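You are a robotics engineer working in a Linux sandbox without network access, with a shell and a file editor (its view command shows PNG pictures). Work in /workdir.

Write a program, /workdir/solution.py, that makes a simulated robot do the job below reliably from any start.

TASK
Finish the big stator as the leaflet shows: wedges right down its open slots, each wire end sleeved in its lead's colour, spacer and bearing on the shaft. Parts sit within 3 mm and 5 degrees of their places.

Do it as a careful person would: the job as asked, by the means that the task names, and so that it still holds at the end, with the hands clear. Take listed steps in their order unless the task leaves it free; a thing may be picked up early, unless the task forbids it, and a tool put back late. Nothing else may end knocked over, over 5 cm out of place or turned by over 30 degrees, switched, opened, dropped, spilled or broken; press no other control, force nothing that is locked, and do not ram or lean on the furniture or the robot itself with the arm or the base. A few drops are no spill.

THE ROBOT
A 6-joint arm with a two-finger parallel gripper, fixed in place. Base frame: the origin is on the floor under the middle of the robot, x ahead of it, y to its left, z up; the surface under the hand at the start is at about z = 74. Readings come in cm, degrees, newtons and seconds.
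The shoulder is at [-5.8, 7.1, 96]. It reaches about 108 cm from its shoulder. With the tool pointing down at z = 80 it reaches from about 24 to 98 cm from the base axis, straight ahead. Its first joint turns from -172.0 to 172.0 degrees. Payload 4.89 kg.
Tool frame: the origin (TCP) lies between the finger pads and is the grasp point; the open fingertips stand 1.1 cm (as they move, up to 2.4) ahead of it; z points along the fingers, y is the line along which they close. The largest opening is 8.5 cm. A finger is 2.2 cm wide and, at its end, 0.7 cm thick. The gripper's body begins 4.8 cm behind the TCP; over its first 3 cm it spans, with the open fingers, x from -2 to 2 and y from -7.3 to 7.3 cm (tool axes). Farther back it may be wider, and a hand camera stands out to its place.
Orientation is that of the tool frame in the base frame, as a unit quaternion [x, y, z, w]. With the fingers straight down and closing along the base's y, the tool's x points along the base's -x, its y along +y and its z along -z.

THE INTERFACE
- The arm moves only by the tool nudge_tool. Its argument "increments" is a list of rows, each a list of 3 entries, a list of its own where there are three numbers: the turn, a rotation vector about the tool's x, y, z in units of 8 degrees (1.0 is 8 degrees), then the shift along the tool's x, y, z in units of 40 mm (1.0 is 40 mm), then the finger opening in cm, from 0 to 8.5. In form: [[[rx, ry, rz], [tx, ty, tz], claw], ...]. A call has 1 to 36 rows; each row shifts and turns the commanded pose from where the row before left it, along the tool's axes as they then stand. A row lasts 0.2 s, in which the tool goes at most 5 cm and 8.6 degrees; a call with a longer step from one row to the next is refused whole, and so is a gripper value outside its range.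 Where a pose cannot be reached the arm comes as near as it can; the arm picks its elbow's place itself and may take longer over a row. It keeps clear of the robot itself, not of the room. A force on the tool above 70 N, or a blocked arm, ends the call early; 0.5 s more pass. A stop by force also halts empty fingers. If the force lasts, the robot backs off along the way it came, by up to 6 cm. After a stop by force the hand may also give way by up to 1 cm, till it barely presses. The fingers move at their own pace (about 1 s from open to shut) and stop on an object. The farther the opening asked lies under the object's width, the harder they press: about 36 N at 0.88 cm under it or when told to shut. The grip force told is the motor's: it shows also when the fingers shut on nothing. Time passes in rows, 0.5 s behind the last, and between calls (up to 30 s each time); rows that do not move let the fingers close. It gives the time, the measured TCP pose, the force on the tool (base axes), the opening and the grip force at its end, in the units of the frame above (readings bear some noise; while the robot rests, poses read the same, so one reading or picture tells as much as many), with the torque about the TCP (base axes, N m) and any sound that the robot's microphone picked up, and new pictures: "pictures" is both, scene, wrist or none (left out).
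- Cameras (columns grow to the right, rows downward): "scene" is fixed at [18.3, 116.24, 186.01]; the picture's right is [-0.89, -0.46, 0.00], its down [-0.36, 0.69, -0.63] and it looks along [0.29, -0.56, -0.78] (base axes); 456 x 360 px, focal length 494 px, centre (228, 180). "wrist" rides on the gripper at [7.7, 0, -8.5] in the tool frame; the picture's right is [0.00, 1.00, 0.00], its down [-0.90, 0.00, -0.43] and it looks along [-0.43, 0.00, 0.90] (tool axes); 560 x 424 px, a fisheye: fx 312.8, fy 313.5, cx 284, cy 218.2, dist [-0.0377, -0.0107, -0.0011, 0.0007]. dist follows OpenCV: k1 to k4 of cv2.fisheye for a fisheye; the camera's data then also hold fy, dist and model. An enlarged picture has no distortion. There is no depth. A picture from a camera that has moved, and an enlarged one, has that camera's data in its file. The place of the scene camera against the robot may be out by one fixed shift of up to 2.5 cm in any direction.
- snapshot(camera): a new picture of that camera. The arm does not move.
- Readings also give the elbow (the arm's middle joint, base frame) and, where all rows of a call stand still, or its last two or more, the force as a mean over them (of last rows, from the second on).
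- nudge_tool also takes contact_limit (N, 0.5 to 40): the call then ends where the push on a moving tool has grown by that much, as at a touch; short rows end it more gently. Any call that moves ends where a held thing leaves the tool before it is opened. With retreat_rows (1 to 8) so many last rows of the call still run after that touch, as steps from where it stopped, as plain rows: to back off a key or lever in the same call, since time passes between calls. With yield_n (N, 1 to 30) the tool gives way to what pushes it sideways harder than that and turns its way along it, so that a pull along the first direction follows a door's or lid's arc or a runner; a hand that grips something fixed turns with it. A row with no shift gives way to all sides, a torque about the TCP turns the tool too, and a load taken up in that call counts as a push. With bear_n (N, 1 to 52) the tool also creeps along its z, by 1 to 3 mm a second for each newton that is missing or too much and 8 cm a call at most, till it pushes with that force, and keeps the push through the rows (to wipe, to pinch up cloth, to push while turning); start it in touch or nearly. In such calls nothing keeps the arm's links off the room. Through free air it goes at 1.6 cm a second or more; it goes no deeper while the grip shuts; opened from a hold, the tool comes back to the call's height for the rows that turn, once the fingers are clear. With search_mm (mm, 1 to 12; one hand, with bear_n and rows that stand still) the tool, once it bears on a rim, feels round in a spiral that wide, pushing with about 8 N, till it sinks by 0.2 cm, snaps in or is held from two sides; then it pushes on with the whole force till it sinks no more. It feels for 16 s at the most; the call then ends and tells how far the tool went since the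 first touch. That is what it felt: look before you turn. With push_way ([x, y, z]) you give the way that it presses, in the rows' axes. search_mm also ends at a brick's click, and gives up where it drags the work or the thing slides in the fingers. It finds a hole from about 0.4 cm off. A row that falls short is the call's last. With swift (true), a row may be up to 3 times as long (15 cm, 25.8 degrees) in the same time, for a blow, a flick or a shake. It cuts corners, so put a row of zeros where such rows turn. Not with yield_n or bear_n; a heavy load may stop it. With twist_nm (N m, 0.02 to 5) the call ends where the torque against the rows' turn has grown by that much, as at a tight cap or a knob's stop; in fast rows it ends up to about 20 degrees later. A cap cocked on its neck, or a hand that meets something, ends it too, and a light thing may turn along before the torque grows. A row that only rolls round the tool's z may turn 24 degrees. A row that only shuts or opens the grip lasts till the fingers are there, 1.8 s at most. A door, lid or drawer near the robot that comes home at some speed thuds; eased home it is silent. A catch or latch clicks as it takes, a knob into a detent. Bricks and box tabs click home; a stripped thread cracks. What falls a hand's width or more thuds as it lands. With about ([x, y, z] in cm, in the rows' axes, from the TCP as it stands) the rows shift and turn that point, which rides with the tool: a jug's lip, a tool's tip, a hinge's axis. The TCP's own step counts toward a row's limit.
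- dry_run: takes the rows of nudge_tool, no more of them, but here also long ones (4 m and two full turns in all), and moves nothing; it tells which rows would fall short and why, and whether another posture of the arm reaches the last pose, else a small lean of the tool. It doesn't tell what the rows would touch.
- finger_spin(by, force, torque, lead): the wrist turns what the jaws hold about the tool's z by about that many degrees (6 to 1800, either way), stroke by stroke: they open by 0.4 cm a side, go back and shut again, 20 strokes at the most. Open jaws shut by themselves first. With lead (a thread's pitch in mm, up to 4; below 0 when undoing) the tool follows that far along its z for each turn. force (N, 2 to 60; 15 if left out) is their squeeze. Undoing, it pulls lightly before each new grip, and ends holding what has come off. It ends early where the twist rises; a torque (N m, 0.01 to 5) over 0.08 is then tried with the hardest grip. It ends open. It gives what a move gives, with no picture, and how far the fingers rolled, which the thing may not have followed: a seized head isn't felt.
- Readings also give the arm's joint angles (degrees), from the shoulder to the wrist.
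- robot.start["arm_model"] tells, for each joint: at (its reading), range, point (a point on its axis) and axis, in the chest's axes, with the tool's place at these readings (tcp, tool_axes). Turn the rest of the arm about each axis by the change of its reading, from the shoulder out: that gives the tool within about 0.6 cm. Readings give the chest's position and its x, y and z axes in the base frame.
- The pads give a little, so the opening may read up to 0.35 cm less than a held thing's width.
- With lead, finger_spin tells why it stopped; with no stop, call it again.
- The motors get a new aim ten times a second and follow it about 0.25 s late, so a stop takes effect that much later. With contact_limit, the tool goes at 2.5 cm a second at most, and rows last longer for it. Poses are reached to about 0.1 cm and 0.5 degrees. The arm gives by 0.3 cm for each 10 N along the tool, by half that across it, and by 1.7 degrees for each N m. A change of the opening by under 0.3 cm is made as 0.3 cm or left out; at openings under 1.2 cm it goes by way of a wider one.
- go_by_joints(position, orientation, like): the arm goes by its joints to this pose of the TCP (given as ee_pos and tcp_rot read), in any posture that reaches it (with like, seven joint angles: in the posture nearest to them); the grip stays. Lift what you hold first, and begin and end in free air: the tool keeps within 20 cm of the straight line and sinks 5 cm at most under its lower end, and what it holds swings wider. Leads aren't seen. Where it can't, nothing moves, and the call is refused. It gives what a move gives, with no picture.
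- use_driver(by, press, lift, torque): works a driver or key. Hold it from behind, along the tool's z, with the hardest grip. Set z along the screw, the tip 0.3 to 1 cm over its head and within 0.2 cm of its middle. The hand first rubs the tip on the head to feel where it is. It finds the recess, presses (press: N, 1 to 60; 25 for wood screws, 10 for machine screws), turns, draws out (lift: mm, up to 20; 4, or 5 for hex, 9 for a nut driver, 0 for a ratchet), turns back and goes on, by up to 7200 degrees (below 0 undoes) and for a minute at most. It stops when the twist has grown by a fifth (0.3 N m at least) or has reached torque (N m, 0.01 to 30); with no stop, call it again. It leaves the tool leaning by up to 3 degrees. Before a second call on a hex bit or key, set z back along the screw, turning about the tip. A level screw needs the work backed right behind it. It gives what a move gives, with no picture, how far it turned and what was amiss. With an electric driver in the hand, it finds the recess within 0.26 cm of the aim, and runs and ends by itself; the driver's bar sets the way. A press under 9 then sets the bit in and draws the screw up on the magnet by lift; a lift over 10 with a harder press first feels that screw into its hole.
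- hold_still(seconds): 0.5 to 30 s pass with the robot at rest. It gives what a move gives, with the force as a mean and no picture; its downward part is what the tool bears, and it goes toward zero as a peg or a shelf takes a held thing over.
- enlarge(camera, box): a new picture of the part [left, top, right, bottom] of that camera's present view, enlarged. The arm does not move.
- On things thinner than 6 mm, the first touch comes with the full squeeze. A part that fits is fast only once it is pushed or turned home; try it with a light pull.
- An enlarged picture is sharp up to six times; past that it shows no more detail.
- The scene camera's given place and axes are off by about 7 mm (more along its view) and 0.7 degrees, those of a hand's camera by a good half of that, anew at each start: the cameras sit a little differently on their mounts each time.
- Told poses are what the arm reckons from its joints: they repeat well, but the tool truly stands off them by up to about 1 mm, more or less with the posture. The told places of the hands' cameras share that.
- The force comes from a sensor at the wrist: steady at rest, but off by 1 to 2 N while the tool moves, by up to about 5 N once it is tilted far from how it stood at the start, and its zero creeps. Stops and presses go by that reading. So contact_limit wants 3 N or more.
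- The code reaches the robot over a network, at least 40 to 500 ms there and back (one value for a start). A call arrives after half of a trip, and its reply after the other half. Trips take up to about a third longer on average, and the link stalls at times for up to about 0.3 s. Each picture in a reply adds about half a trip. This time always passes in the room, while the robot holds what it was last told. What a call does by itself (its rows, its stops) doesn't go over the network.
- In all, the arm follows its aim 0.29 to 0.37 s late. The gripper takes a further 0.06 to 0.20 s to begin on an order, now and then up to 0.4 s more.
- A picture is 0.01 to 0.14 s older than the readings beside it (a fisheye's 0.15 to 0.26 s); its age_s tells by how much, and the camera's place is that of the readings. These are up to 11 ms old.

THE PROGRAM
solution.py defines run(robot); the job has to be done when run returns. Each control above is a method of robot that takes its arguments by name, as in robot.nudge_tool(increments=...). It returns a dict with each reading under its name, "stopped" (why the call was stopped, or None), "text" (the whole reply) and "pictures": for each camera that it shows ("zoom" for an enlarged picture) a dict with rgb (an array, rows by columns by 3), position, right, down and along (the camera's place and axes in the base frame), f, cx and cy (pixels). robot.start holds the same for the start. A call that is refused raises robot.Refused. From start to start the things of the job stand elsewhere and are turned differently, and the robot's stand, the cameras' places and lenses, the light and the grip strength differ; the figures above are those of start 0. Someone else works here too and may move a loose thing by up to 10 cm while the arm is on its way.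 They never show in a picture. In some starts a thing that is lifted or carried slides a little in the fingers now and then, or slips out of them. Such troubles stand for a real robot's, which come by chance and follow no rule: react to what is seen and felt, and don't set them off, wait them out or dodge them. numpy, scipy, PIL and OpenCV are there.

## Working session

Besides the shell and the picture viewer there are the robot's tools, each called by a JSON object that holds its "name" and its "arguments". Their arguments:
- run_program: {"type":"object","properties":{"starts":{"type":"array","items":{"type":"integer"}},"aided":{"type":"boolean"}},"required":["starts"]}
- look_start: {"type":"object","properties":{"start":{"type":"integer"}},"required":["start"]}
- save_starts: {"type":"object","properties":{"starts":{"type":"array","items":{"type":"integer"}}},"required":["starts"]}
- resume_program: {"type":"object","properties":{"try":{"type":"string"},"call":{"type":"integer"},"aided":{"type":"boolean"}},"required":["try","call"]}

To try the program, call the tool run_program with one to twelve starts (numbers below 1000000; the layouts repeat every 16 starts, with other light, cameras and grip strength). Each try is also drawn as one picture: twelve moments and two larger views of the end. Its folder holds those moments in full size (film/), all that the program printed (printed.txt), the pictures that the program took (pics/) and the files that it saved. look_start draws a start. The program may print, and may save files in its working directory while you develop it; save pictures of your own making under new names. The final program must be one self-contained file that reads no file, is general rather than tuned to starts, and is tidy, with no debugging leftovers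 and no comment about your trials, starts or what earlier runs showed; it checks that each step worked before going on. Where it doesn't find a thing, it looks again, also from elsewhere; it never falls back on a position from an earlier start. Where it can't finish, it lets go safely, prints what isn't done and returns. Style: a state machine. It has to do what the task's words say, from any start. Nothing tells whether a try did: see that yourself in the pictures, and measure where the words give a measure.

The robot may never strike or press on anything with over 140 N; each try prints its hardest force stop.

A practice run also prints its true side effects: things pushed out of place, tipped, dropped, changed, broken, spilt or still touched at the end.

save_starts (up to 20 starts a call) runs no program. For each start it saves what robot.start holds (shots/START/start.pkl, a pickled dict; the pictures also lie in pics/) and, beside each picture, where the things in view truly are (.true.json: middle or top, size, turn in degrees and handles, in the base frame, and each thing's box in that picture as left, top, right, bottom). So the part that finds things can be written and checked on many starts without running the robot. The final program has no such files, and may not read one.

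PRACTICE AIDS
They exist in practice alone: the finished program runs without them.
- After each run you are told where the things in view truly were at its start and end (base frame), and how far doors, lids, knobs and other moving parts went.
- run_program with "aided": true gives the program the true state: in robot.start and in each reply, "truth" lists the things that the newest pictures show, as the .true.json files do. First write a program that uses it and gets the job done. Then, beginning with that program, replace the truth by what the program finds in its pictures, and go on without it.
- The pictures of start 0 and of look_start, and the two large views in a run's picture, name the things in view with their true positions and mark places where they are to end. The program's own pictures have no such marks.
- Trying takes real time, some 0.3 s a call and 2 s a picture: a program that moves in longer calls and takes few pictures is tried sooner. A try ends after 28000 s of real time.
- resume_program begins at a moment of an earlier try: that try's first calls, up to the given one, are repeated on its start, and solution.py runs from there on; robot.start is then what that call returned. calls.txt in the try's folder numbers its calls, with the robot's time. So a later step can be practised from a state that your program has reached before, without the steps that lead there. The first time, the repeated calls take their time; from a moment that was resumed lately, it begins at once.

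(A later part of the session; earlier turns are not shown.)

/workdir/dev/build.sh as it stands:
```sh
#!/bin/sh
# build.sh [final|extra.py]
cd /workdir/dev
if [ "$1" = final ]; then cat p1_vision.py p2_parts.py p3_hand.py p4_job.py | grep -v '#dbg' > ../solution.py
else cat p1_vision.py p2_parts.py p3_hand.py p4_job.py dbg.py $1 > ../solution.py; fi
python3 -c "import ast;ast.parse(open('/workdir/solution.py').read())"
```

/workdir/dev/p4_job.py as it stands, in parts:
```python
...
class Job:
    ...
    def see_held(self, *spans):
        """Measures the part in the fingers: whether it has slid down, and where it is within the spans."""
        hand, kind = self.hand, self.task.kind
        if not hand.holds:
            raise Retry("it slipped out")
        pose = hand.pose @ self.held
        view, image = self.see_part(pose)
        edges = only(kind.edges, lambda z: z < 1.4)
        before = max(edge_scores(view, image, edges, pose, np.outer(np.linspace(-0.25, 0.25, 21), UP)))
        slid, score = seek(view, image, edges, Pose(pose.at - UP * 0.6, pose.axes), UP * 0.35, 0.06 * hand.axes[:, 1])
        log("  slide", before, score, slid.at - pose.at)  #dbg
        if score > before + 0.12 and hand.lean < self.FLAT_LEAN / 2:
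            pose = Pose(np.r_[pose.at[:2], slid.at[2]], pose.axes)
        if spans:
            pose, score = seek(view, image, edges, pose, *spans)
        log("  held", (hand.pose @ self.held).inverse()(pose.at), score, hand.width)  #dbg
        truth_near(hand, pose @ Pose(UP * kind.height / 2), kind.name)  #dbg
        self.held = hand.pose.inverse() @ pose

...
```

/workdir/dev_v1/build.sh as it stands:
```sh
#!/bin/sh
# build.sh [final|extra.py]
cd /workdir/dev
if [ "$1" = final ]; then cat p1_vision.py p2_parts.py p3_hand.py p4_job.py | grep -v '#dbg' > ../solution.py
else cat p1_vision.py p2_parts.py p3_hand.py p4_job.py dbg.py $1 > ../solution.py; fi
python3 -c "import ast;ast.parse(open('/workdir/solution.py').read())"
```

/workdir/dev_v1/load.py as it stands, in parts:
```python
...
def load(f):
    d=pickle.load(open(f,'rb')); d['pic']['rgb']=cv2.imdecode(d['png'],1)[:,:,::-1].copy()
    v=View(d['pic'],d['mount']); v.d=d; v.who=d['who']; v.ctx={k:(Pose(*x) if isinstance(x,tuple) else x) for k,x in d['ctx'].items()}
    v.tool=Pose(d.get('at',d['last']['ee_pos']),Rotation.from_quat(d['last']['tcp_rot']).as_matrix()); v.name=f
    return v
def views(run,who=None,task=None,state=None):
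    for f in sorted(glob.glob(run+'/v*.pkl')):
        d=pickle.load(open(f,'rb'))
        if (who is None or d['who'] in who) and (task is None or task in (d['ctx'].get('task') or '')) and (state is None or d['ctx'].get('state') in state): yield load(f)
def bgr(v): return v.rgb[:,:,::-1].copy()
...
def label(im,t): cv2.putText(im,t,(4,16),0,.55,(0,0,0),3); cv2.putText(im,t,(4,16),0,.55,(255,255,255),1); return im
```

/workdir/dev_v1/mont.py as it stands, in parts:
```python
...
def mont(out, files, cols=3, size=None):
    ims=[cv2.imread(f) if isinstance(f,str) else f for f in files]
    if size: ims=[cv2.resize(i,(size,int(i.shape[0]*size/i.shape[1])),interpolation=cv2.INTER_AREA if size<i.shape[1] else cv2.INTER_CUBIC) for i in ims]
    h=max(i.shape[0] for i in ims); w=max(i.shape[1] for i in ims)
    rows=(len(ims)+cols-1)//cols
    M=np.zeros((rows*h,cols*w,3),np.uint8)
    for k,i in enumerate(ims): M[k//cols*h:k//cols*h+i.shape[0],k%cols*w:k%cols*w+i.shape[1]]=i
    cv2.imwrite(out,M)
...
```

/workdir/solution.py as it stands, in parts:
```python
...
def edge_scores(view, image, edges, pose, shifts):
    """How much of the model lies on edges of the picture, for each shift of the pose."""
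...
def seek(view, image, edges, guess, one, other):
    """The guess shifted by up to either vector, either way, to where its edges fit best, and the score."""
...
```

```bash
cd /workdir; cat dev/brief.py; cat dev/load.py; cat dev/show.py; python3 dev/brief.py runs/021_start18 | head -230
```

```text
import sys,re
o='';
for l in open(sys.argv[1]+'/log.txt'):
    l=l.rstrip()
    if l.startswith('     ') or 'stand' in l or 'block' in l: continue
    if l.startswith('STATE'):
        w=l.split()
        if w[1]=='find': o+='\n'+' '.join(w[2:5])+':'
        elif w[1] not in('choose','carry'): o+=' |'+w[1]
    elif 'press' in l: w=l.split(); o+=' %s:%.0f'%(w[1],float(w[2]))
    elif 'settle' in l: o+=' s'+l.split()[1]
    else: o+=' '+re.sub(r'\s+',' ',l.strip().replace('/[0. 0. 0.]','')).replace('[ ','[').replace(' ]',']')
print(o)
import pickle,sys,glob,os,time
exec(''.join(open('/workdir/dev/'+f).read() for f in ('p1_vision.py','p2_parts.py','p3_hand.py')))
sys.path.insert(0,'/workdir/dev'); from mont import mont
np.set_printoptions(precision=2,suppress=True,linewidth=200)
def log(*a): pass
def load(f):
    d=pickle.load(open(f,'rb')); d['pic']['rgb']=cv2.imdecode(d['png'],1)[:,:,::-1].copy()
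    v=View(d['pic'],d['mount']); v.d=d; v.who=d['who']; v.ctx={k:(Pose(*x) if isinstance(x,tuple) else x) for k,x in d['ctx'].items()}
    v.tool=Pose(d.get('at',d['last']['ee_pos']),Rotation.from_quat(d['last']['tcp_rot']).as_matrix()); v.name=f
    return v
def views(run,who=None,task=None,state=None):
    for f in sorted(glob.glob(run+'/v*.pkl')):
        d=pickle.load(open(f,'rb'))
        if (who is None or d['who'] in who) and (task is None or task in (d['ctx'].get('task') or '')) and (state is None or d['ctx'].get('state') in state): yield load(f)
def bgr(v): return v.rgb[:,:,::-1].copy()
def dots(im,px,c=(0,0,255),r=1):
    for u in np.reshape(px,(-1,2)): cv2.circle(im,(int((u[0]-.5)*16),int((u[1]-.5)*16)),r*16,c,-1,cv2.LINE_AA,4)
def label(im,t): cv2.putText(im,t,(4,16),0,.55,(0,0,0),3); cv2.putText(im,t,(4,16),0,.55,(255,255,255),1); return im
# show.py run cols size who[,who] [task] | show.py run cols size n1,n2..
exec(open('/workdir/dev/load.py').read())
run,cols,size,who=sys.argv[1:5]
V=[load('%s/v%03d.pkl'%(run,int(n))) for n in who.split(',')] if who[0].isdigit() else list(views(run,who.split(','),sys.argv[5] if len(sys.argv)>5 else None))
mont('/workdir/m.png',[label(bgr(v),v.name[-8:-4]+' '+v.who+' '+str(v.ctx.get('task'))) for v in V],int(cols),int(size) or None)
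 |survey calibrated [69.53 31.5 80.44 -0.02] [-0.1 0.04 -0.29 0.23 -0.31 -0.14 0.13] [0.17 0.18 0.14 0.18] 0.05 felt 80.56 80.44 calibrated [69.53 31.51 80.56 -0.02] [-0.1 0.09 -0.38 0.23 -0.31 -0.14 0.13] [0.17 0.19 0.13 0.18] 0.05 find spacer 1.00 [77.93 11.35 75.06] find bearing 0.60 [67.73 1.87 75.36] leads [[0.13 0. 0.01 0.] [0. 0. 0.12 0.] [0. 0.2 0. 0.]]
wedge at 60: |pick part [67.94 61.11 74.66] [0.09 0.1 0.] 0.82 20.29 0 s3 slide 0.22 0.59 [0.02 -0.04 -0.34] held [0.09 -0.05 -0.34] 0.64 0.29 truth [-0.18 -0.01 0.24] tilt 0 yaw -70.00 |insert stator [0.01 0.01 0.] 0.98 138 slide 0.78 0.61 [0. 0. -0.27] held [0. -0. 0.] 0.61 0.29 truth [-0.22 -0.01 0.29] tilt 0 yaw -120.00 s1 0.02:2 0.27:2 0.27:5 0.03:7 inserted 0.03 |seat s1 1.73:-1 1.70:4 1.54:7 1.32:9 1.15:10 0.89:12 0.69:12 0.38:11 0.07:12 0.03:14 seated -0.07 18.70
wedge at 90: |pick part [71.65 50.99 74.66] [0.04 0.1 0.] 0.75 20.35 0 s2 slide 0.51 0.51 [0.01 -0.01 -0.34] held [-0.04 -0.02 -0.] 0.57 0.29 truth [-0.01 0.04 -0.03] tilt 0 yaw -70.00 |insert stator [0.03 -0.02 0.] 0.80 135 slide 0.73 0.63 [0. 0. -0.28] held [-0. -0. -0.] 0.63 0.29 truth [-0.06 -0.03 -0.07] tilt 0 yaw -90.00 s1 0.11:-3 0.19:1 0.07:2 0.01:2 0.11:5 -0.02:5 inserted -0.02 |seat s1 1.35:-0 1.32:4 1.06:6 0.75:6 0.53:8 0.20:7 -0.03:6 seated -0.04 12.40
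wedge at 120: |pick part [72.63 62.84 74.66] [0.1 0.07 0.] 0.74 20.35 -5 s1 slide 0.14 0.55 [0.02 -0.06 -0.27] held [0.09 -0.06 -0.26] 0.71 0.29 truth [-0.25 0.07 0.16] tilt 0 yaw -70.00 |insert stator [0. 0. 0.] 0.95 138 slide 0.13 0.56 [-0.03 0.05 -0.3] held [0. -0. -0.29] 0.56 0.29 truth [-0.17 0.11 0.53] tilt 0 yaw -60.00 s1 0.03:0 0.19:1 0.19:5 0.19:8 0.19:11 0.18:12 0.15:16 inserted 0.15 |seat s1 0.00:0 seated -0.30 0.20 RETRY it isn't in its place |recover
wedge at 120: |pick part [69.17 57.72 74.66] [0.07 0.07 0.] 0.81 20.32 0 s1 slide 0.50 0.56 [-0.01 0.01 -0.39] held [-0.06 0.01 0.] 0.66 0.29 truth [-0.06 0.07 -0.04] tilt 0 yaw -70.00 |insert stator [0.04 -0.01 0.] 0.73 138 slide 0.44 0.82 [-0.02 0.03 -0.72] held [-0. -0. -0.72] 0.82 0.29 truth [0.02 0.07 0.7] tilt 0 yaw -60.00 s2 0.36:1 0.33:6 0.31:11 0.22:12 missed (0, 0) s1 0.33:-0 0.31:6 0.28:9 0.21:11 missed (0, 1) s2 0.33:0 0.32:6 0.28:10 0.24:12 missed (0, -1) s2 0.32:-0 0.30:6 0.24:10 0.20:12 missed (1, 0) s1 0.32:-0 0.30:5 0.27:10 0.23:11 missed (-1, 0) s2 0.32:0 0.30:6 0.19:9 0.14:10 0.14:12 0.41:5 0.29:10 0.22:11 0.19:12 0.13:14 inserted 0.13 |seat s1 0.46:-2 0.26:1 0.16:-0 0.12:2 0.02:2 seated -0.15 4.20
wedge at 270: |pick part [73.87 59.48 74.66] [0.09 0.1 0.] 0.74 20.34 0 s6 slide 0.23 0.53 [0.01 -0.03 -0.34] held [0.11 -0.03 -0.34] 0.57 0.29 truth [-0.21 -0.01 0.24] tilt 0 yaw -70.00 |insert stator [0.01 0.06 0.] 0.79 136 slide 0.27 0.65 [-0. -0.04 -0.3] held [0. -0. -0.3] 0.65 0.29 truth [-0.17 -0. 0.56] tilt 0 yaw -90.00 s3 -0.08:-0 0.14:3 0.14:5 0.14:0 0.14:2 0.14:7 0.14:9 -0.31:4 inserted -0.31 |seat s1 1.70:1 1.60:5 1.38:6 1.08:7 0.82:7 0.53:6 0.23:7 0.05:6 -0.05:7 seated -0.06 13.50
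wedge at 150: |pick part [75.1 56.06 74.66] [0.07 0.06 0.] 0.67 20.35 0 s2 slide 0.37 0.36 [0. 0. -0.42] held [-0.05 0. 0.] 0.37 0.29 truth [-0.06 0.06 -0.09] tilt 0 yaw -70.00 |insert stator [0.04 -0.01 0.] 0.84 132 slide 0.48 0.47 [0. 0. -0.3] held [-0. -0. -0.] 0.47 0.29 truth [0.01 0.1 -0.04] tilt 0 yaw -30.00 s3 0.62:-3 0.58:2 0.37:5 0.36:10 0.35:12 missed (0, 0) s2 0.44:0 0.44:6 0.44:10 0.44:13 missed (0, 1) s1 0.53:1 0.50:6 0.26:6 0.16:9 0.09:10 0.04:10 -0.01:13 0.09:0 0.09:2 0.09:7 0.09:9 0.09:11 0.05:12 -0.05:13 inserted -0.05 |seat s1 1.34:0 1.32:6 1.19:10 0.88:9 0.57:10 0.33:11 -0.07:10 seated -0.10 15.30
wedge at 180: |pick part [70.4 54.34 74.66] [0.08 0.05 0.] 0.75 20.35 0 s3 slide 0.17 0.49 [0.02 -0.04 -0.25] held [0.01 -0.06 -0.25] 0.52 0.29 truth [-0.09 0.05 0.23] tilt 0 yaw -70.00 |insert stator [0.04 0. 0.] 0.88 138 slide 0.21 0.38 [-0.03 -0. -0.77] held [-0. -0. -0.77] 0.38 0.29 truth [0.01 0.13 0.99] tilt 0 yaw 0.00 s4 -0.02:-0 0.09:0 -0.03:-0 inserted -0.03 |seat s1 0.63:-1 0.46:2 0.28:3 -0.05:4 seated -0.07 10.20
wedge at 210: |pick part [76.39 52.71 74.66] [0.11 0.06 0.] 0.75 20.35 0 s1 slide 0.33 0.41 [0.02 -0.04 -0.3] held [-0.06 -0.04 -0.] 0.44 0.29 truth [-0. 0.06 -0.07] tilt 0 yaw -70.00 |insert stator [0.09 0.01 0.] 0.60 123 slide 0.51 0.52 [-0.01 -0.01 -0.83] held [-0. 0. -0.] 0.52 0.29 truth [0.09 -0.06 -0.03] tilt 0 yaw -150.00 s5 0.31:-0 0.26:6 -0.06:4 0.12:5 -0.05:5 inserted -0.05 |seat s1 1.34:0 1.29:6 1.04:6 0.73:7 0.47:9 0.13:7 -0.05:6 seated -0.07 11.20
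wedge at 240: |search bar 0.24 [85.22 20.03 74.34] bar 0.31 [44.56 45.93 74.34] lying [44.56 45.93 74.06] [44.61 45.96 74.06] 80.12 0.18 bar 0.15 [48.21 46.24 74.34] bar 0.63 [53.82 8.78 75.94] lying [53.82 8.78 75.66] [53.87 8.38 75.66] 68.86 0.22 bar 0.39 [50.85 10.69 75.94] lying [50.85 10.69 75.66] [50.34 10.35 75.66] 55.34 0.44 bar 0.31 [58.63 17.21 75.94] lying [58.63 17.21 75.66] [58.82 17.14 75.66] 172.59 0.30 bar 0.17 [77.07 56.4 74.34] bar 0.58 [70.68 59.83 75.94] lying [70.68 59.83 75.66] [70.85 60.01 75.66] 58.21 0.17 bar 0.41 [72.32 61.08 75.94] lying [72.32 61.08 75.66] [72.02 60.81 75.66] 58.67 0.17 bar 0.37 [68.27 55.58 75.94] lying [68.27 55.58 75.66] [68.07 55.73 75.66] 131.60 0.22 bar 0.44 [76.33 63.43 74.34] lying [76.33 63.43 74.06] [76.38 63.44 74.06] 88.36 0.16 bar 0.34 [75.82 61.45 74.34] lying [75.82 61.45 74.06] [75.85 61.89 74.06] 48.91 0.25 bar 0.19 [78.81 60.07 74.34] bar 0.45 [75.24 60.31 75.94] lying [75.24 60.31 75.66] [75.34 60.5 75.66] 45.97 0.21 bar 0.22 [71.78 48.54 75.94] bar 0.69 [67.45 2.38 74.34] lying [67.45 2.38 74.06] [67.18 2.2 74.06] 14.32 0.23 bar 0.46 [54.88 37.46 74.34] lying [54.88 37.46 74.06] [54.28 37.4 74.06] 143.29 0.21 bar 0.34 [68.63 0.68 74.34] lying [68.63 0.68 74.06] [68.22 0.62 74.06] 33.38 0.19 bar 0.16 [52.2 5.82 75.94] bar 0.94 [67.17 2.04 74.34] lying [67.17 2.04 74.06] [67.14 2.15 74.06] 87.93 0.20 bar 0.51 [68.89 1. 74.34] lying [68.89 1. 74.06] [68.93 1.47 74.06] 71.61 0.24 bar 0.38 [79.71 0.14 74.34] lying [79.71 0.14 74.06] [79.72 0.2 74.06] 100.05 0.15 bar 0.41 [97.17 53.05 74.34] lying [97.17 53.05 74.06] [97.14 53.11 74.06] 160.53 0.17 bar 0.36 [76.69 80.8 74.34] lying [76.69 80.8 74.06] [76.62 80.68 74.06] 100.53 0.15 bar 0.20 [94.58 54.67 74.34] bar 0.14 [70.35 49.61 75.94] bar 0.36 [43.86 72.59 74.34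] lying [43.86 72.59 74.06] [43.89 72.46 74.06] 97.16 0.19 bar 0.35 [74.49 66.73 74.34] lying [74.49 66.73 74.06] [74.8 67.51 74.06] 48.16 0.44 bar 0.34 [77.14 68.71 74.34] lying [77.14 68.71 74.06] [77.08 68.53 74.06] 95.58 0.09 bar 0.19 [70.58 51.03 75.94] bar 0.26 [53.72 30.6 74.34] lying [53.72 30.6 74.06] [53.49 31.15 74.06] 136.93 0.17 bar 0.25 [45.83 64.29 74.34] bar 0.48 [58.32 12.22 74.34] lying [58.32 12.22 74.06] None None 0.00 bar 0.46 [54.78 6.8 74.34] lying [54.78 6.8 74.06] [54.65 6.88 74.06] 9.12 0.19 bar 0.30 [41.74 35.99 74.34] lying [41.74 35.99 74.06] [41.73 36.13 74.06] 42.91 0.23 bar 0.60 [51.81 9.47 75.94] lying [51.81 9.47 75.66] [51.34 9.55 75.66] 23.68 0.36 bar 0.51 [56.53 12.29 75.94] lying [56.53 12.29 75.66] None None 0.00 bar 0.51 [53.93 10.81 75.94] lying [53.93 10.81 75.66] [53.84 11.08 75.66] -2.77 0.32 bar 0.54 [67.94 1.27 74.34] lying [67.94 1.27 74.06] [67.47 1.64 74.06] 171.71 0.19 bar 0.27 [56.02 21.1 74.34] lying [56.02 21.1 74.06] [56.07 20.78 74.06] 91.47 0.21 bar 0.20 [68.37 3.44 74.34] bar 0.30 [54.78 13.84 75.94] lying [54.78 13.84 75.66] [54.76 13.13 75.66] 66.05 0.26 bar 0.25 [52.93 12.71 75.94] bar 1.10 [67.16 0.81 74.34] lying [67.16 0.81 74.06] [67.21 0.77 74.06] 10.09 0.17 bar 0.99 [68.62 2.23 74.34] lying [68.62 2.23 74.06] [68.61 2.32 74.06] 88.58 0.17 bar 0.77 [66.15 2.65 74.34] lying [66.15 2.65 74.06] [66.23 2.75 74.06] 58.31 0.28 RETRY can't find it |recover
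wedge at 240: |search bar 1.02 [66.83 1.74 74.34] lying [66.83 1.74 74.06] [67.12 2.38 74.06] 96.97 0.21 bar 0.79 [68.75 2.3 74.34] lying [68.75 2.3 74.06] [68.73 2.1 74.06] 102.16 0.24 bar 0.70 [67.85 -0.2 74.34] lying [67.85 -0.2 74.06] [68.21 -0.19 74.06] 9.37 0.25 bar 1.08 [66.86 1.49 74.34] lying [66.86 1.49 74.06] [66.72 1.89 74.06] 60.22 0.23 bar 0.96 [68.22 3.03 74.34] lying [68.22 3.03 74.06] [68.37 2.78 74.06] 119.33 0.20 bar 0.77 [68.89 0.6 74.34] lying [68.89 0.6 74.06] [68.88 0.59 74.06] 34.19 0.26 bar 0.96 [66.78 2. 74.34] lying [66.78 2. 74.06] [66.57 1.98 74.06] 25.82 0.22 bar 0.91 [68.82 1.31 74.34] lying [68.82 1.31 74.06] [68.42 0.82 74.06] 1.68 0.20 bar 0.63 [68.46 3.37 74.34] lying [68.46 3.37 74.06] [68.59 3.28 74.06] 147.99 0.31 bar 0.55 [67.27 1.96 74.34] lying [67.27 1.96 74.06] [67.5 2.35 74.06] 10.64 0.19 bar 0.42 [56.74 -14.69 74.34] lying [56.74 -14.69 74.06] [56.57 -14.73 74.06] 86.91 0.23 bar 0.37 [57.26 -18.48 74.34] lying [57.26 -18.48 74.06] [57. -18.17 74.06] 56.13 0.21 bar 0.20 [52.13 5.9 75.94] bar 0.66 [67.62 2.38 74.34] lying [67.62 2.38 74.06] [67.39 2.07 74.06] 9.68 0.21 bar 0.32 [76.7 5.63 74.34] lying [76.7 5.63 74.06] [76.56 5.46 74.06] 34.68 0.08 bar 0.27 [73.39 7.36 74.34] lying [73.39 7.36 74.06] [73.37 7.36 74.06] 135.69 0.20 bar 0.28 [58.69 16.33 75.94] lying [58.69 16.33 75.66] [58.75 16.45 75.66] 10.08 0.22 bar 0.23 [56.73 13.61 75.94] bar 0.31 [44.55 45.84 74.34] lying [44.55 45.84 74.06] [44.56 45.99 74.06] 78.55 0.18 bar 0.14 [47.35 44.55 74.34] bar 0.58 [53.82 8.78 75.94] lying [53.82 8.78 75.66] [53.14 8.82 75.66] 174.32 0.14 bar 0.38 [50.84 10.55 75.94] lying [50.84 10.55 75.66] [50.3 10.27 75.66] 55.35 0.42 bar 0.24 [56.64 13.26 75.94] bar 0.63 [46.84 -0.91 74.34] lying [46.84 -0.91 74.06] [46.44 -0.67 74.06] 78.96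 0.20 bar 0.42 [53.39 33.17 74.34] lying [53.39 33.17 74.06] [53.26 33.1 74.06] 48.82 0.17 bar 0.32 [45.94 1.02 74.34] lying [45.94 1.02 74.06] [45.95 1.03 74.06] 155.36 0.19 bar 0.31 [56.26 11.65 75.94] lying [56.26 11.65 75.66] None None 0.00 bar 0.29 [54.21 10.54 75.94] lying [54.21 10.54 75.66] [54.13 10.82 75.66] 159.91 0.41 bar 0.25 [51.86 6.51 75.94] lying [51.86 6.51 75.66] None None 0.00 bar 0.39 [75.95 61.61 74.34] lying [75.95 61.61 74.06] [75.91 61.83 74.06] 47.46 0.24 bar 0.20 [78.69 59.89 74.34] bar 0.46 [75.43 60.47 75.94] lying [75.43 60.47 75.66] [75.5 60.63 75.66] 45.41 0.22 bar 0.28 [74.65 58.41 75.94] lying [74.65 58.41 75.66] [74.87 58.65 75.66] 98.65 0.18 bar 0.20 [72.34 48.94 75.94] bar 0.36 [50.33 55.84 74.34] lying [50.33 55.84 74.06] [50.33 55.65 74.06] 125.70 0.20 bar 0.36 [49.28 58.49 74.34] lying [49.28 58.49 74.06] [48.6 58.63 74.06] 169.04 0.10 bar 0.33 [76.87 49.82 74.34] lying [76.87 49.82 74.06] [76.54 49.53 74.06] 5.05 0.29 bar 0.22 [72.08 48.69 75.94] bar 0.27 [53.8 30.5 74.34] lying [53.8 30.5 74.06] [53.55 30.87 74.06] 134.66 0.16 bar 0.26 [45.89 64.16 74.34] lying [45.89 64.16 74.06] [46.03 64.11 74.06] 75.09 0.15 bar 0.23 [23.41 35.11 74.34] bar 0.40 [76.54 80.47 74.34] lying [76.54 80.47 74.06] [76.51 80.63 74.06] 101.20 0.15 bar 0.24 [97.65 53.19 74.34] bar 0.17 [70.38 49.59 75.94] bar 0.40 [76.79 68.58 74.34] lying [76.79 68.58 74.06] [76.89 68.42 74.06] 96.93 0.08 bar 0.35 [43.85 72.08 74.34] lying [43.85 72.08 74.06] [43.71 72.4 74.06] 95.59 0.18 bar 0.22 [74.95 67.33 74.34] bar 0.43 [73.27 65.55 75.94] lying [73.27 65.55 75.66] [73.06 65.66 75.66] 16.18 0.29 bar 0.19 [68.15 57.7 75.94] RETRY can't find it |recover
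wedge at 240: |search bar 0.43 [75.5 61.13 74.34] lying [75.5 61.13 74.06] [75.48 61.1 74.06] 68.12 0.16 bar 0.41 [44.15 65.31 74.34] lying [44.15 65.31 74.06] [44.36 64.87 74.06] 138.83 0.24 bar 0.33 [42.57 67.94 74.34] lying [42.57 67.94 74.06] [42.16 67.56 74.06] 169.17 0.21 bar 0.53 [75.35 60. 75.94] lying [75.35 60. 75.66] [74.78 59.99 75.66] 21.10 0.16 bar 0.50 [72.75 58.46 75.94] lying [72.75 58.46 75.66] [72.09 57.99 75.66] 16.98 0.23 bar 0.24 [71.47 63.76 75.94] bar 0.28 [64.52 80.49 74.34] lying [64.52 80.49 74.06] [64.59 80.38 74.06] 65.77 0.20 bar 0.27 [71.86 46.86 74.34] lying [71.86 46.86 74.06] [71.76 46.96 74.06] 131.21 0.16 bar 0.13 [66.49 76.68 74.34] bar 0.24 [76.22 52.29 75.94] bar 0.23 [59.69 59.63 74.34] bar 0.22 [65.86 60.91 75.94] bar 0.48 [25.64 55.21 74.34] lying [25.64 55.21 74.06] [25.56 55.49 74.06] 97.11 0.18 bar 0.36 [58.87 52.74 74.34] lying [58.87 52.74 74.06] [58.35 52.69 74.06] 25.70 0.16 bar 0.35 [20.93 45.44 74.34] lying [20.93 45.44 74.06] [20.86 45.4 74.06] 85.13 0.33 bar 0.29 [87.67 59.72 74.34] lying [87.67 59.72 74.06] [87.66 59.71 74.06] 55.63 0.16 bar 0.25 [84.52 25.78 74.34] lying [84.52 25.78 74.06] [84.69 25.73 74.06] 115.25 0.15 bar 0.21 [84.73 29.83 74.34] bar 0.24 [71.85 48.66 75.94] bar 0.33 [76.37 80.85 74.34] lying [76.37 80.85 74.06] [76.26 80.42 74.06] 99.21 0.15 bar 0.22 [98.39 53.55 74.34] bar 0.15 [70.35 49.6 75.94] bar 0.36 [45.02 44.5 74.34] lying [45.02 44.5 74.06] [44.83 44.93 74.06] 124.29 0.17 bar 0.28 [44.49 46.66 74.34] lying [44.49 46.66 74.06] [44.58 45.99 74.06] 81.69 0.18 bar 0.14 [48.11 46.07 74.34] bar 0.62 [53.73 8.73 75.94] lying [53.73 8.73 75.66] [53.87 8.14 75.66] 71.89 0.19 bar 0.39 [50.65 10.73 75.94] lying [50.65 10.73 75.66] [50.38 10.31 75.66] 52.71 0.42 bar 0.25 [56.14 18.39 75.94] bar 0.37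 [78.47 11.16 74.34] lying [78.47 11.16 74.06] [78.51 11.31 74.06] 59.16 0.27 bar 0.33 [66.62 0.08 74.34] lying [66.62 0.08 74.06] [66.56 0.04 74.06] 174.32 0.09 bar 0.32 [50.76 4.62 74.34] lying [50.76 4.62 74.06] [50.82 4.58 74.06] 145.34 0.47 bar 0.34 [53.91 9.69 75.94] lying [53.91 9.69 75.66] [53.61 9.73 75.66] 163.46 0.10 bar 0.33 [50.63 5.67 75.94] lying [50.63 5.67 75.66] [50.66 5.66 75.66] 145.34 0.48 bar 0.24 [56.27 12.98 75.94] bar 1.06 [67.12 2.18 74.34] lying [67.12 2.18 74.06] [67.04 2.41 74.06] 94.15 0.25 bar 0.69 [69.05 1.36 74.34] lying [69.05 1.36 74.06] [68.99 1.8 74.06] 69.15 0.25 bar 0.51 [85.98 5.63 74.34] lying [85.98 5.63 74.06] [86.19 6.03 74.06] 82.88 0.56 |gather grasp 30 (np.float64(-0.2531466370619013), -0.39) 352.88 0 4.20 lying [86.19 6.03 74.06] [86.15 5.41 74.06] 88.54 0.64 s1 touched 0.96 RETRY it isn't in the fingers |recover
wedge at 240: |search bar 1.04 [68.37 0.95 74.34] lying [68.37 0.95 74.06] [68.59 1.3 74.06] 35.05 0.24 bar 1.02 [66.85 2.45 74.34] lying [66.85 2.45 74.06] [67.1 2.66 74.06] 62.20 0.18 bar 0.47 [66.47 0.18 74.34] lying [66.47 0.18 74.06] [67.06 -0.13 74.06] 159.58 0.27 bar 1.02 [66.8 1.61 74.34] lying [66.8 1.61 74.06] [66.8 1.63 74.06] 72.32 0.25 bar 0.84 [68.3 2.97 74.34] lying [68.3 2.97 74.06] [68.44 3.19 74.06] 23.81 0.19 bar 0.68 [68.69 0.41 74.34] lying [68.69 0.41 74.06] [68.45 0.29 74.06] 16.19 0.28 bar 0.98 [66.73 1.95 74.34] lying [66.73 1.95 74.06] [66.62 1.87 74.06] 34.96 0.20 bar 0.93 [68.84 1.87 74.34] lying [68.84 1.87 74.06] [68.65 1.98 74.06] 89.69 0.25 bar 0.14 [70.42 24.24 74.34] bar 0.35 [50.76 4.62 74.34] lying [50.76 4.62 74.06] [50.81 4.58 74.06] 145.38 0.48 bar 0.31 [66.72 -0.12 74.34] lying [66.72 -0.12 74.06] [66.68 -0.22 74.06] 174.87 0.09 bar 0.31 [78.47 11.16 74.34] lying [78.47 11.16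 74.06] [78.48 11.31 74.06] 63.21 0.29 bar 0.43 [53.87 9.6 75.94] lying [53.87 9.6 75.66] [53.62 9.86 75.66] 160.03 0.11 bar 0.37 [50.63 5.67 75.94] lying [50.63 5.67 75.66] [50.64 5.66 75.66] 145.37 0.47 bar 0.34 [59.01 15.82 75.94] lying [59.01 15.82 75.66] [59.33 16.1 75.66] 58.46 0.41 bar 0.49 [67.38 2.3 74.34] lying [67.38 2.3 74.06] [67.37 2.48 74.06] 19.25 0.18 bar 0.46 [67.78 18.99 74.34] lying [67.78 18.99 74.06] [67.79 18.95 74.06] 59.08 0.16 bar 0.34 [68.57 -15.07 74.34] lying [68.57 -15.07 74.06] [68.62 -15.05 74.06] 121.71 0.15 bar 0.22 [58.53 17.31 75.94] bar 0.49 [91.84 47.1 74.34] lying [91.84 47.1 74.06] [91.57 46.88 74.06] 64.95 0.44 bar 0.29 [65.42 57.77 74.34] lying [65.42 57.77 74.06] [65.35 58.21 74.06] 80.71 0.19 bar 0.25 [66.5 55.65 74.34] bar 0.31 [69.73 61.9 75.94] lying [69.73 61.9 75.66] [70. 62.09 75.66] 91.09 0.44 bar 0.27 [68.57 56.7 75.94] lying [68.57 56.7 75.66] [68.88 56.69 75.66] 64.83 0.39 bar 0.23 [70.47 49.41 75.94] bar 0.30 [63.65 13.29 74.34] lying [63.65 13.29 74.06] [63.66 13.8 74.06] 115.75 0.16 bar 0.27 [66.54 47.79 74.34] lying [66.54 47.79 74.06] [66.48 47.69 74.06] 53.86 0.17 bar 0.25 [58.37 12.43 74.34] lying [58.37 12.43 74.06] None None 0.00 bar 0.44 [52.74 6.76 75.94] lying [52.74 6.76 75.66] None None 0.00 bar 0.39 [55.05 10.16 75.94] lying [55.05 10.16 75.66] None None 0.00 bar 0.29 [50.63 6.81 75.94] lying [50.63 6.81 75.66] [50.69 6.79 75.66] 99.74 0.33 bar 0.34 [60.58 63.41 74.34] lying [60.58 63.41 74.06] [60.66 63.09 74.06] 95.06 0.15 bar 0.17 [60.29 61.18 74.34] bar 0.21 [66.1 60.63 75.94] bar 0.39 [31.07 34.73 74.34] lying [31.07 34.73 74.06] [31.1 34.66 74.06] 70.05 0.13 bar 0.35 [59.37 14.54 74.34] lying [59.37 14.54 74.06] [59.5 14.69 74.06] 55.45 0.40 bar 0.33 [60.42 17.79 74.34] lying [60.42 17.79 74.06] [60.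 17.7 74.06] 0.38 0.17 bar 0.59 [58.43 17.01 75.94] lying [58.43 17.01 75.66] [58.63 17.01 75.66] -0.54 0.14 bar 0.45 [56.76 15. 75.94] lying [56.76 15. 75.66] [56.96 15.17 75.66] 32.58 0.34 bar 0.37 [53.38 15.06 75.94] lying [53.38 15.06 75.66] [53.47 14.92 75.66] 55.30 0.51 bar 0.28 [88.06 77.94 74.34] lying [88.06 77.94 74.06] [87.49 78.02 74.06] 66.28 0.14 bar 0.16 [85.71 76.22 74.34] bar 0.15 [70.22 49.85 75.94] bar 0.34 [34.13 63.78 74.34] lying [34.13 63.78 74.06] [34.14 63.75 74.06] 108.54 0.16 bar 0.30 [59.76 40.75 74.34] lying [59.76 40.75 74.06] [59.33 41.01 74.06] 170.28 0.16 bar 0.18 [34.21 61.6 74.34] bar 0.50 [76.81 68.36 74.34] lying [76.81 68.36 74.06] [76.61 67.91 74.06] 171.29 0.18 bar 0.42 [43.85 72.08 74.34] lying [43.85 72.08 74.06] [43.91 72.17 74.06] 94.70 0.17 bar 0.30 [74.34 66.57 74.34] lying [74.34 66.57 74.06] [73.8 66.2 74.06] 23.07 0.26 bar 0.19 [68.13 57.69 75.94] RETRY can't find it |recover |park
```

```bash
cd /workdir; cat > dev/t14.py <<'E'
exec(open('/workdir/dev/load.py').read())
run=sys.argv[1]
V=[v for v in views(run,['see_part'],None,['pick','insert'])]
ims=[]
for v in V[:18]:
    im=bgr(v); label(im,v.name[-8:-4]+' '+v.ctx['state']+' '+v.ctx['task'][-12:]); ims.append(im)
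mont('/workdir/m.png',ims,6,320)
E
python3 dev/t14.py runs/021_start18
```

```text
(no output)
```

View /workdir/m.png

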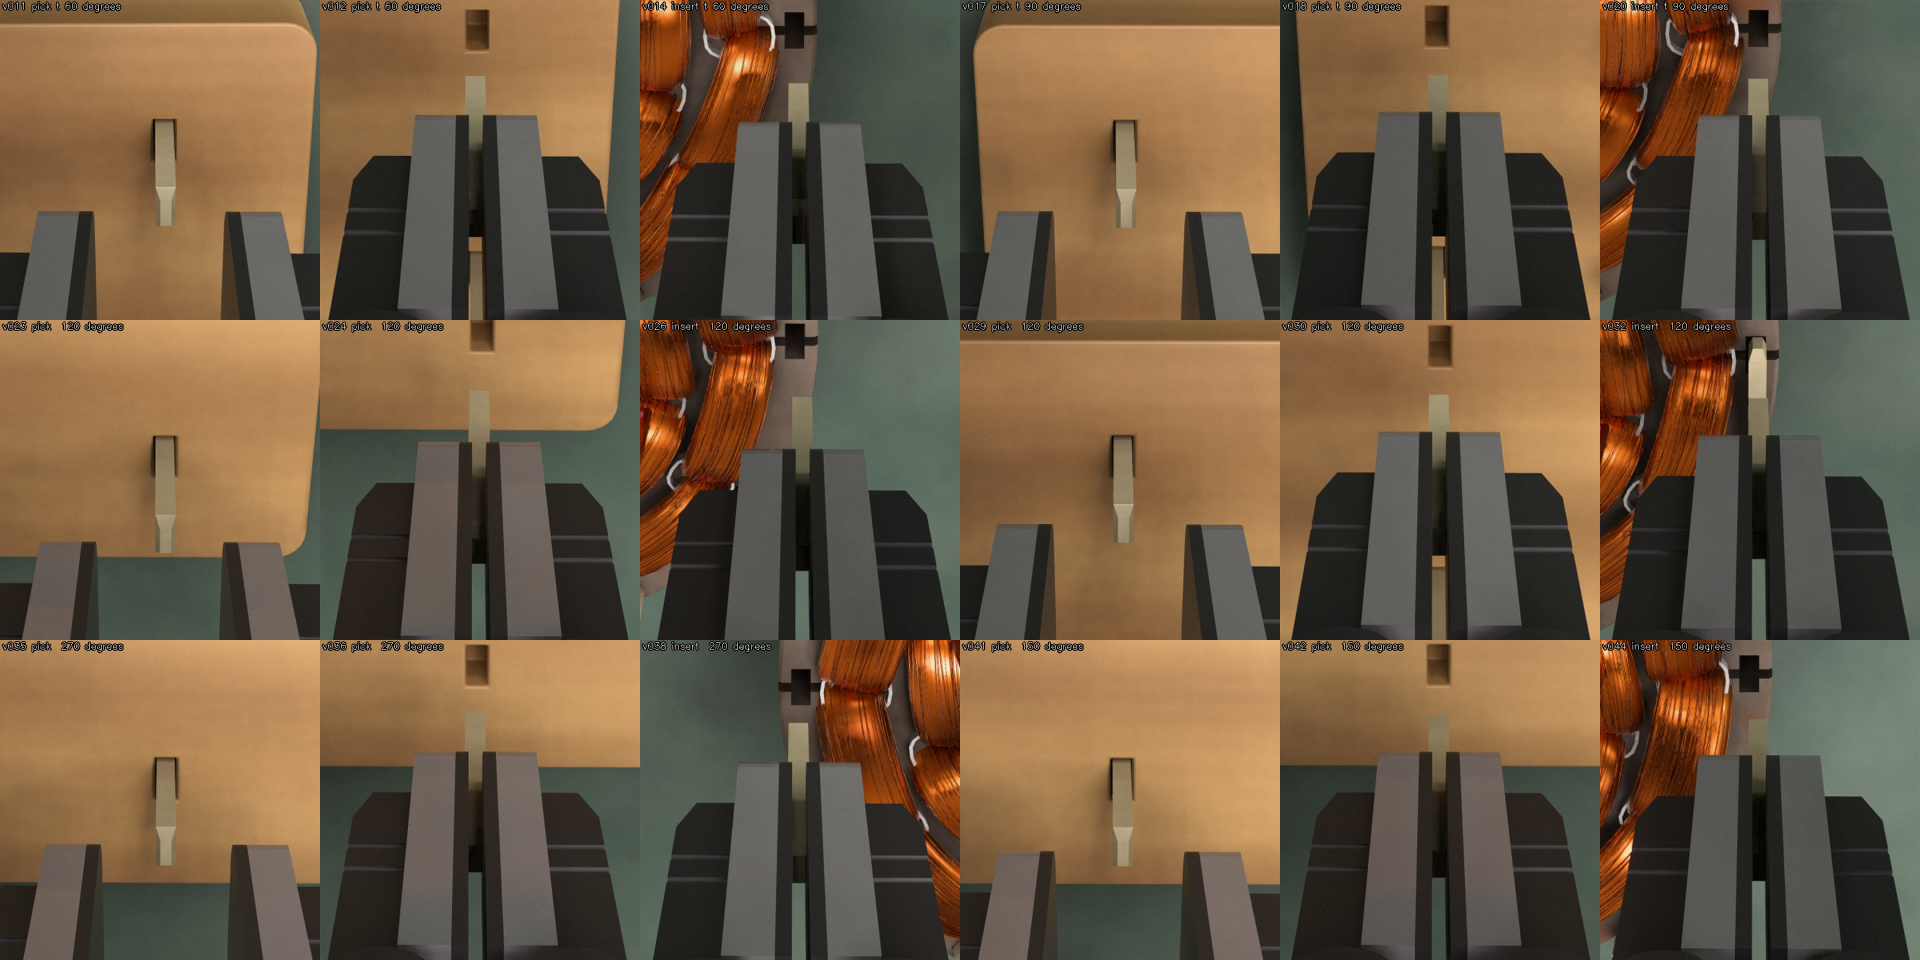

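```bash
cd /workdir; python3 - <<'E'
import re
p='dev/p4_job.py'; s=open(p).read()
a=s.index("        before = max(edge_scores(view"); b=s.index("        if spans:\n            pose, score = seek(view, image, edges, pose, *spans)")
s=s[:a]+"        score = 0  #dbg\n"+s[b:]
open(p,'w').write(s)
p='dev/brief.py'; s=open(p).read()
s=s.replace("if l.startswith('     ') or","if l.startswith('     ') or l.startswith('  bar') or l.startswith('  lying') or")
open(p,'w').write(s)
E
sh dev/build.sh; grep -n "def see_held" -A16 solution.py
```

```text
1076:    def see_held(self, *spans):
1077-        """Measures the part in the fingers: whether it has slid down, and where it is within the spans."""
1078-        hand, kind = self.hand, self.task.kind
1079-        if not hand.holds:
1080-            raise Retry("it slipped out")
1081-        pose = hand.pose @ self.held
1082-        view, image = self.see_part(pose)
1083-        edges = only(kind.edges, lambda z: z < 1.4)
1084-        score = 0  #dbg
1085-        if spans:
1086-            pose, score = seek(view, image, edges, pose, *spans)
1087-        log("  held", (hand.pose @ self.held).inverse()(pose.at), score, hand.width)  #dbg
1088-        truth_near(hand, pose @ Pose(UP * kind.height / 2), kind.name)  #dbg
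1089-        self.held = hand.pose.inverse() @ pose
1090-
1091-    def see_stator(self):
1092-        """The stator as the camera sees it from here, which takes out the arm's own error."""
```

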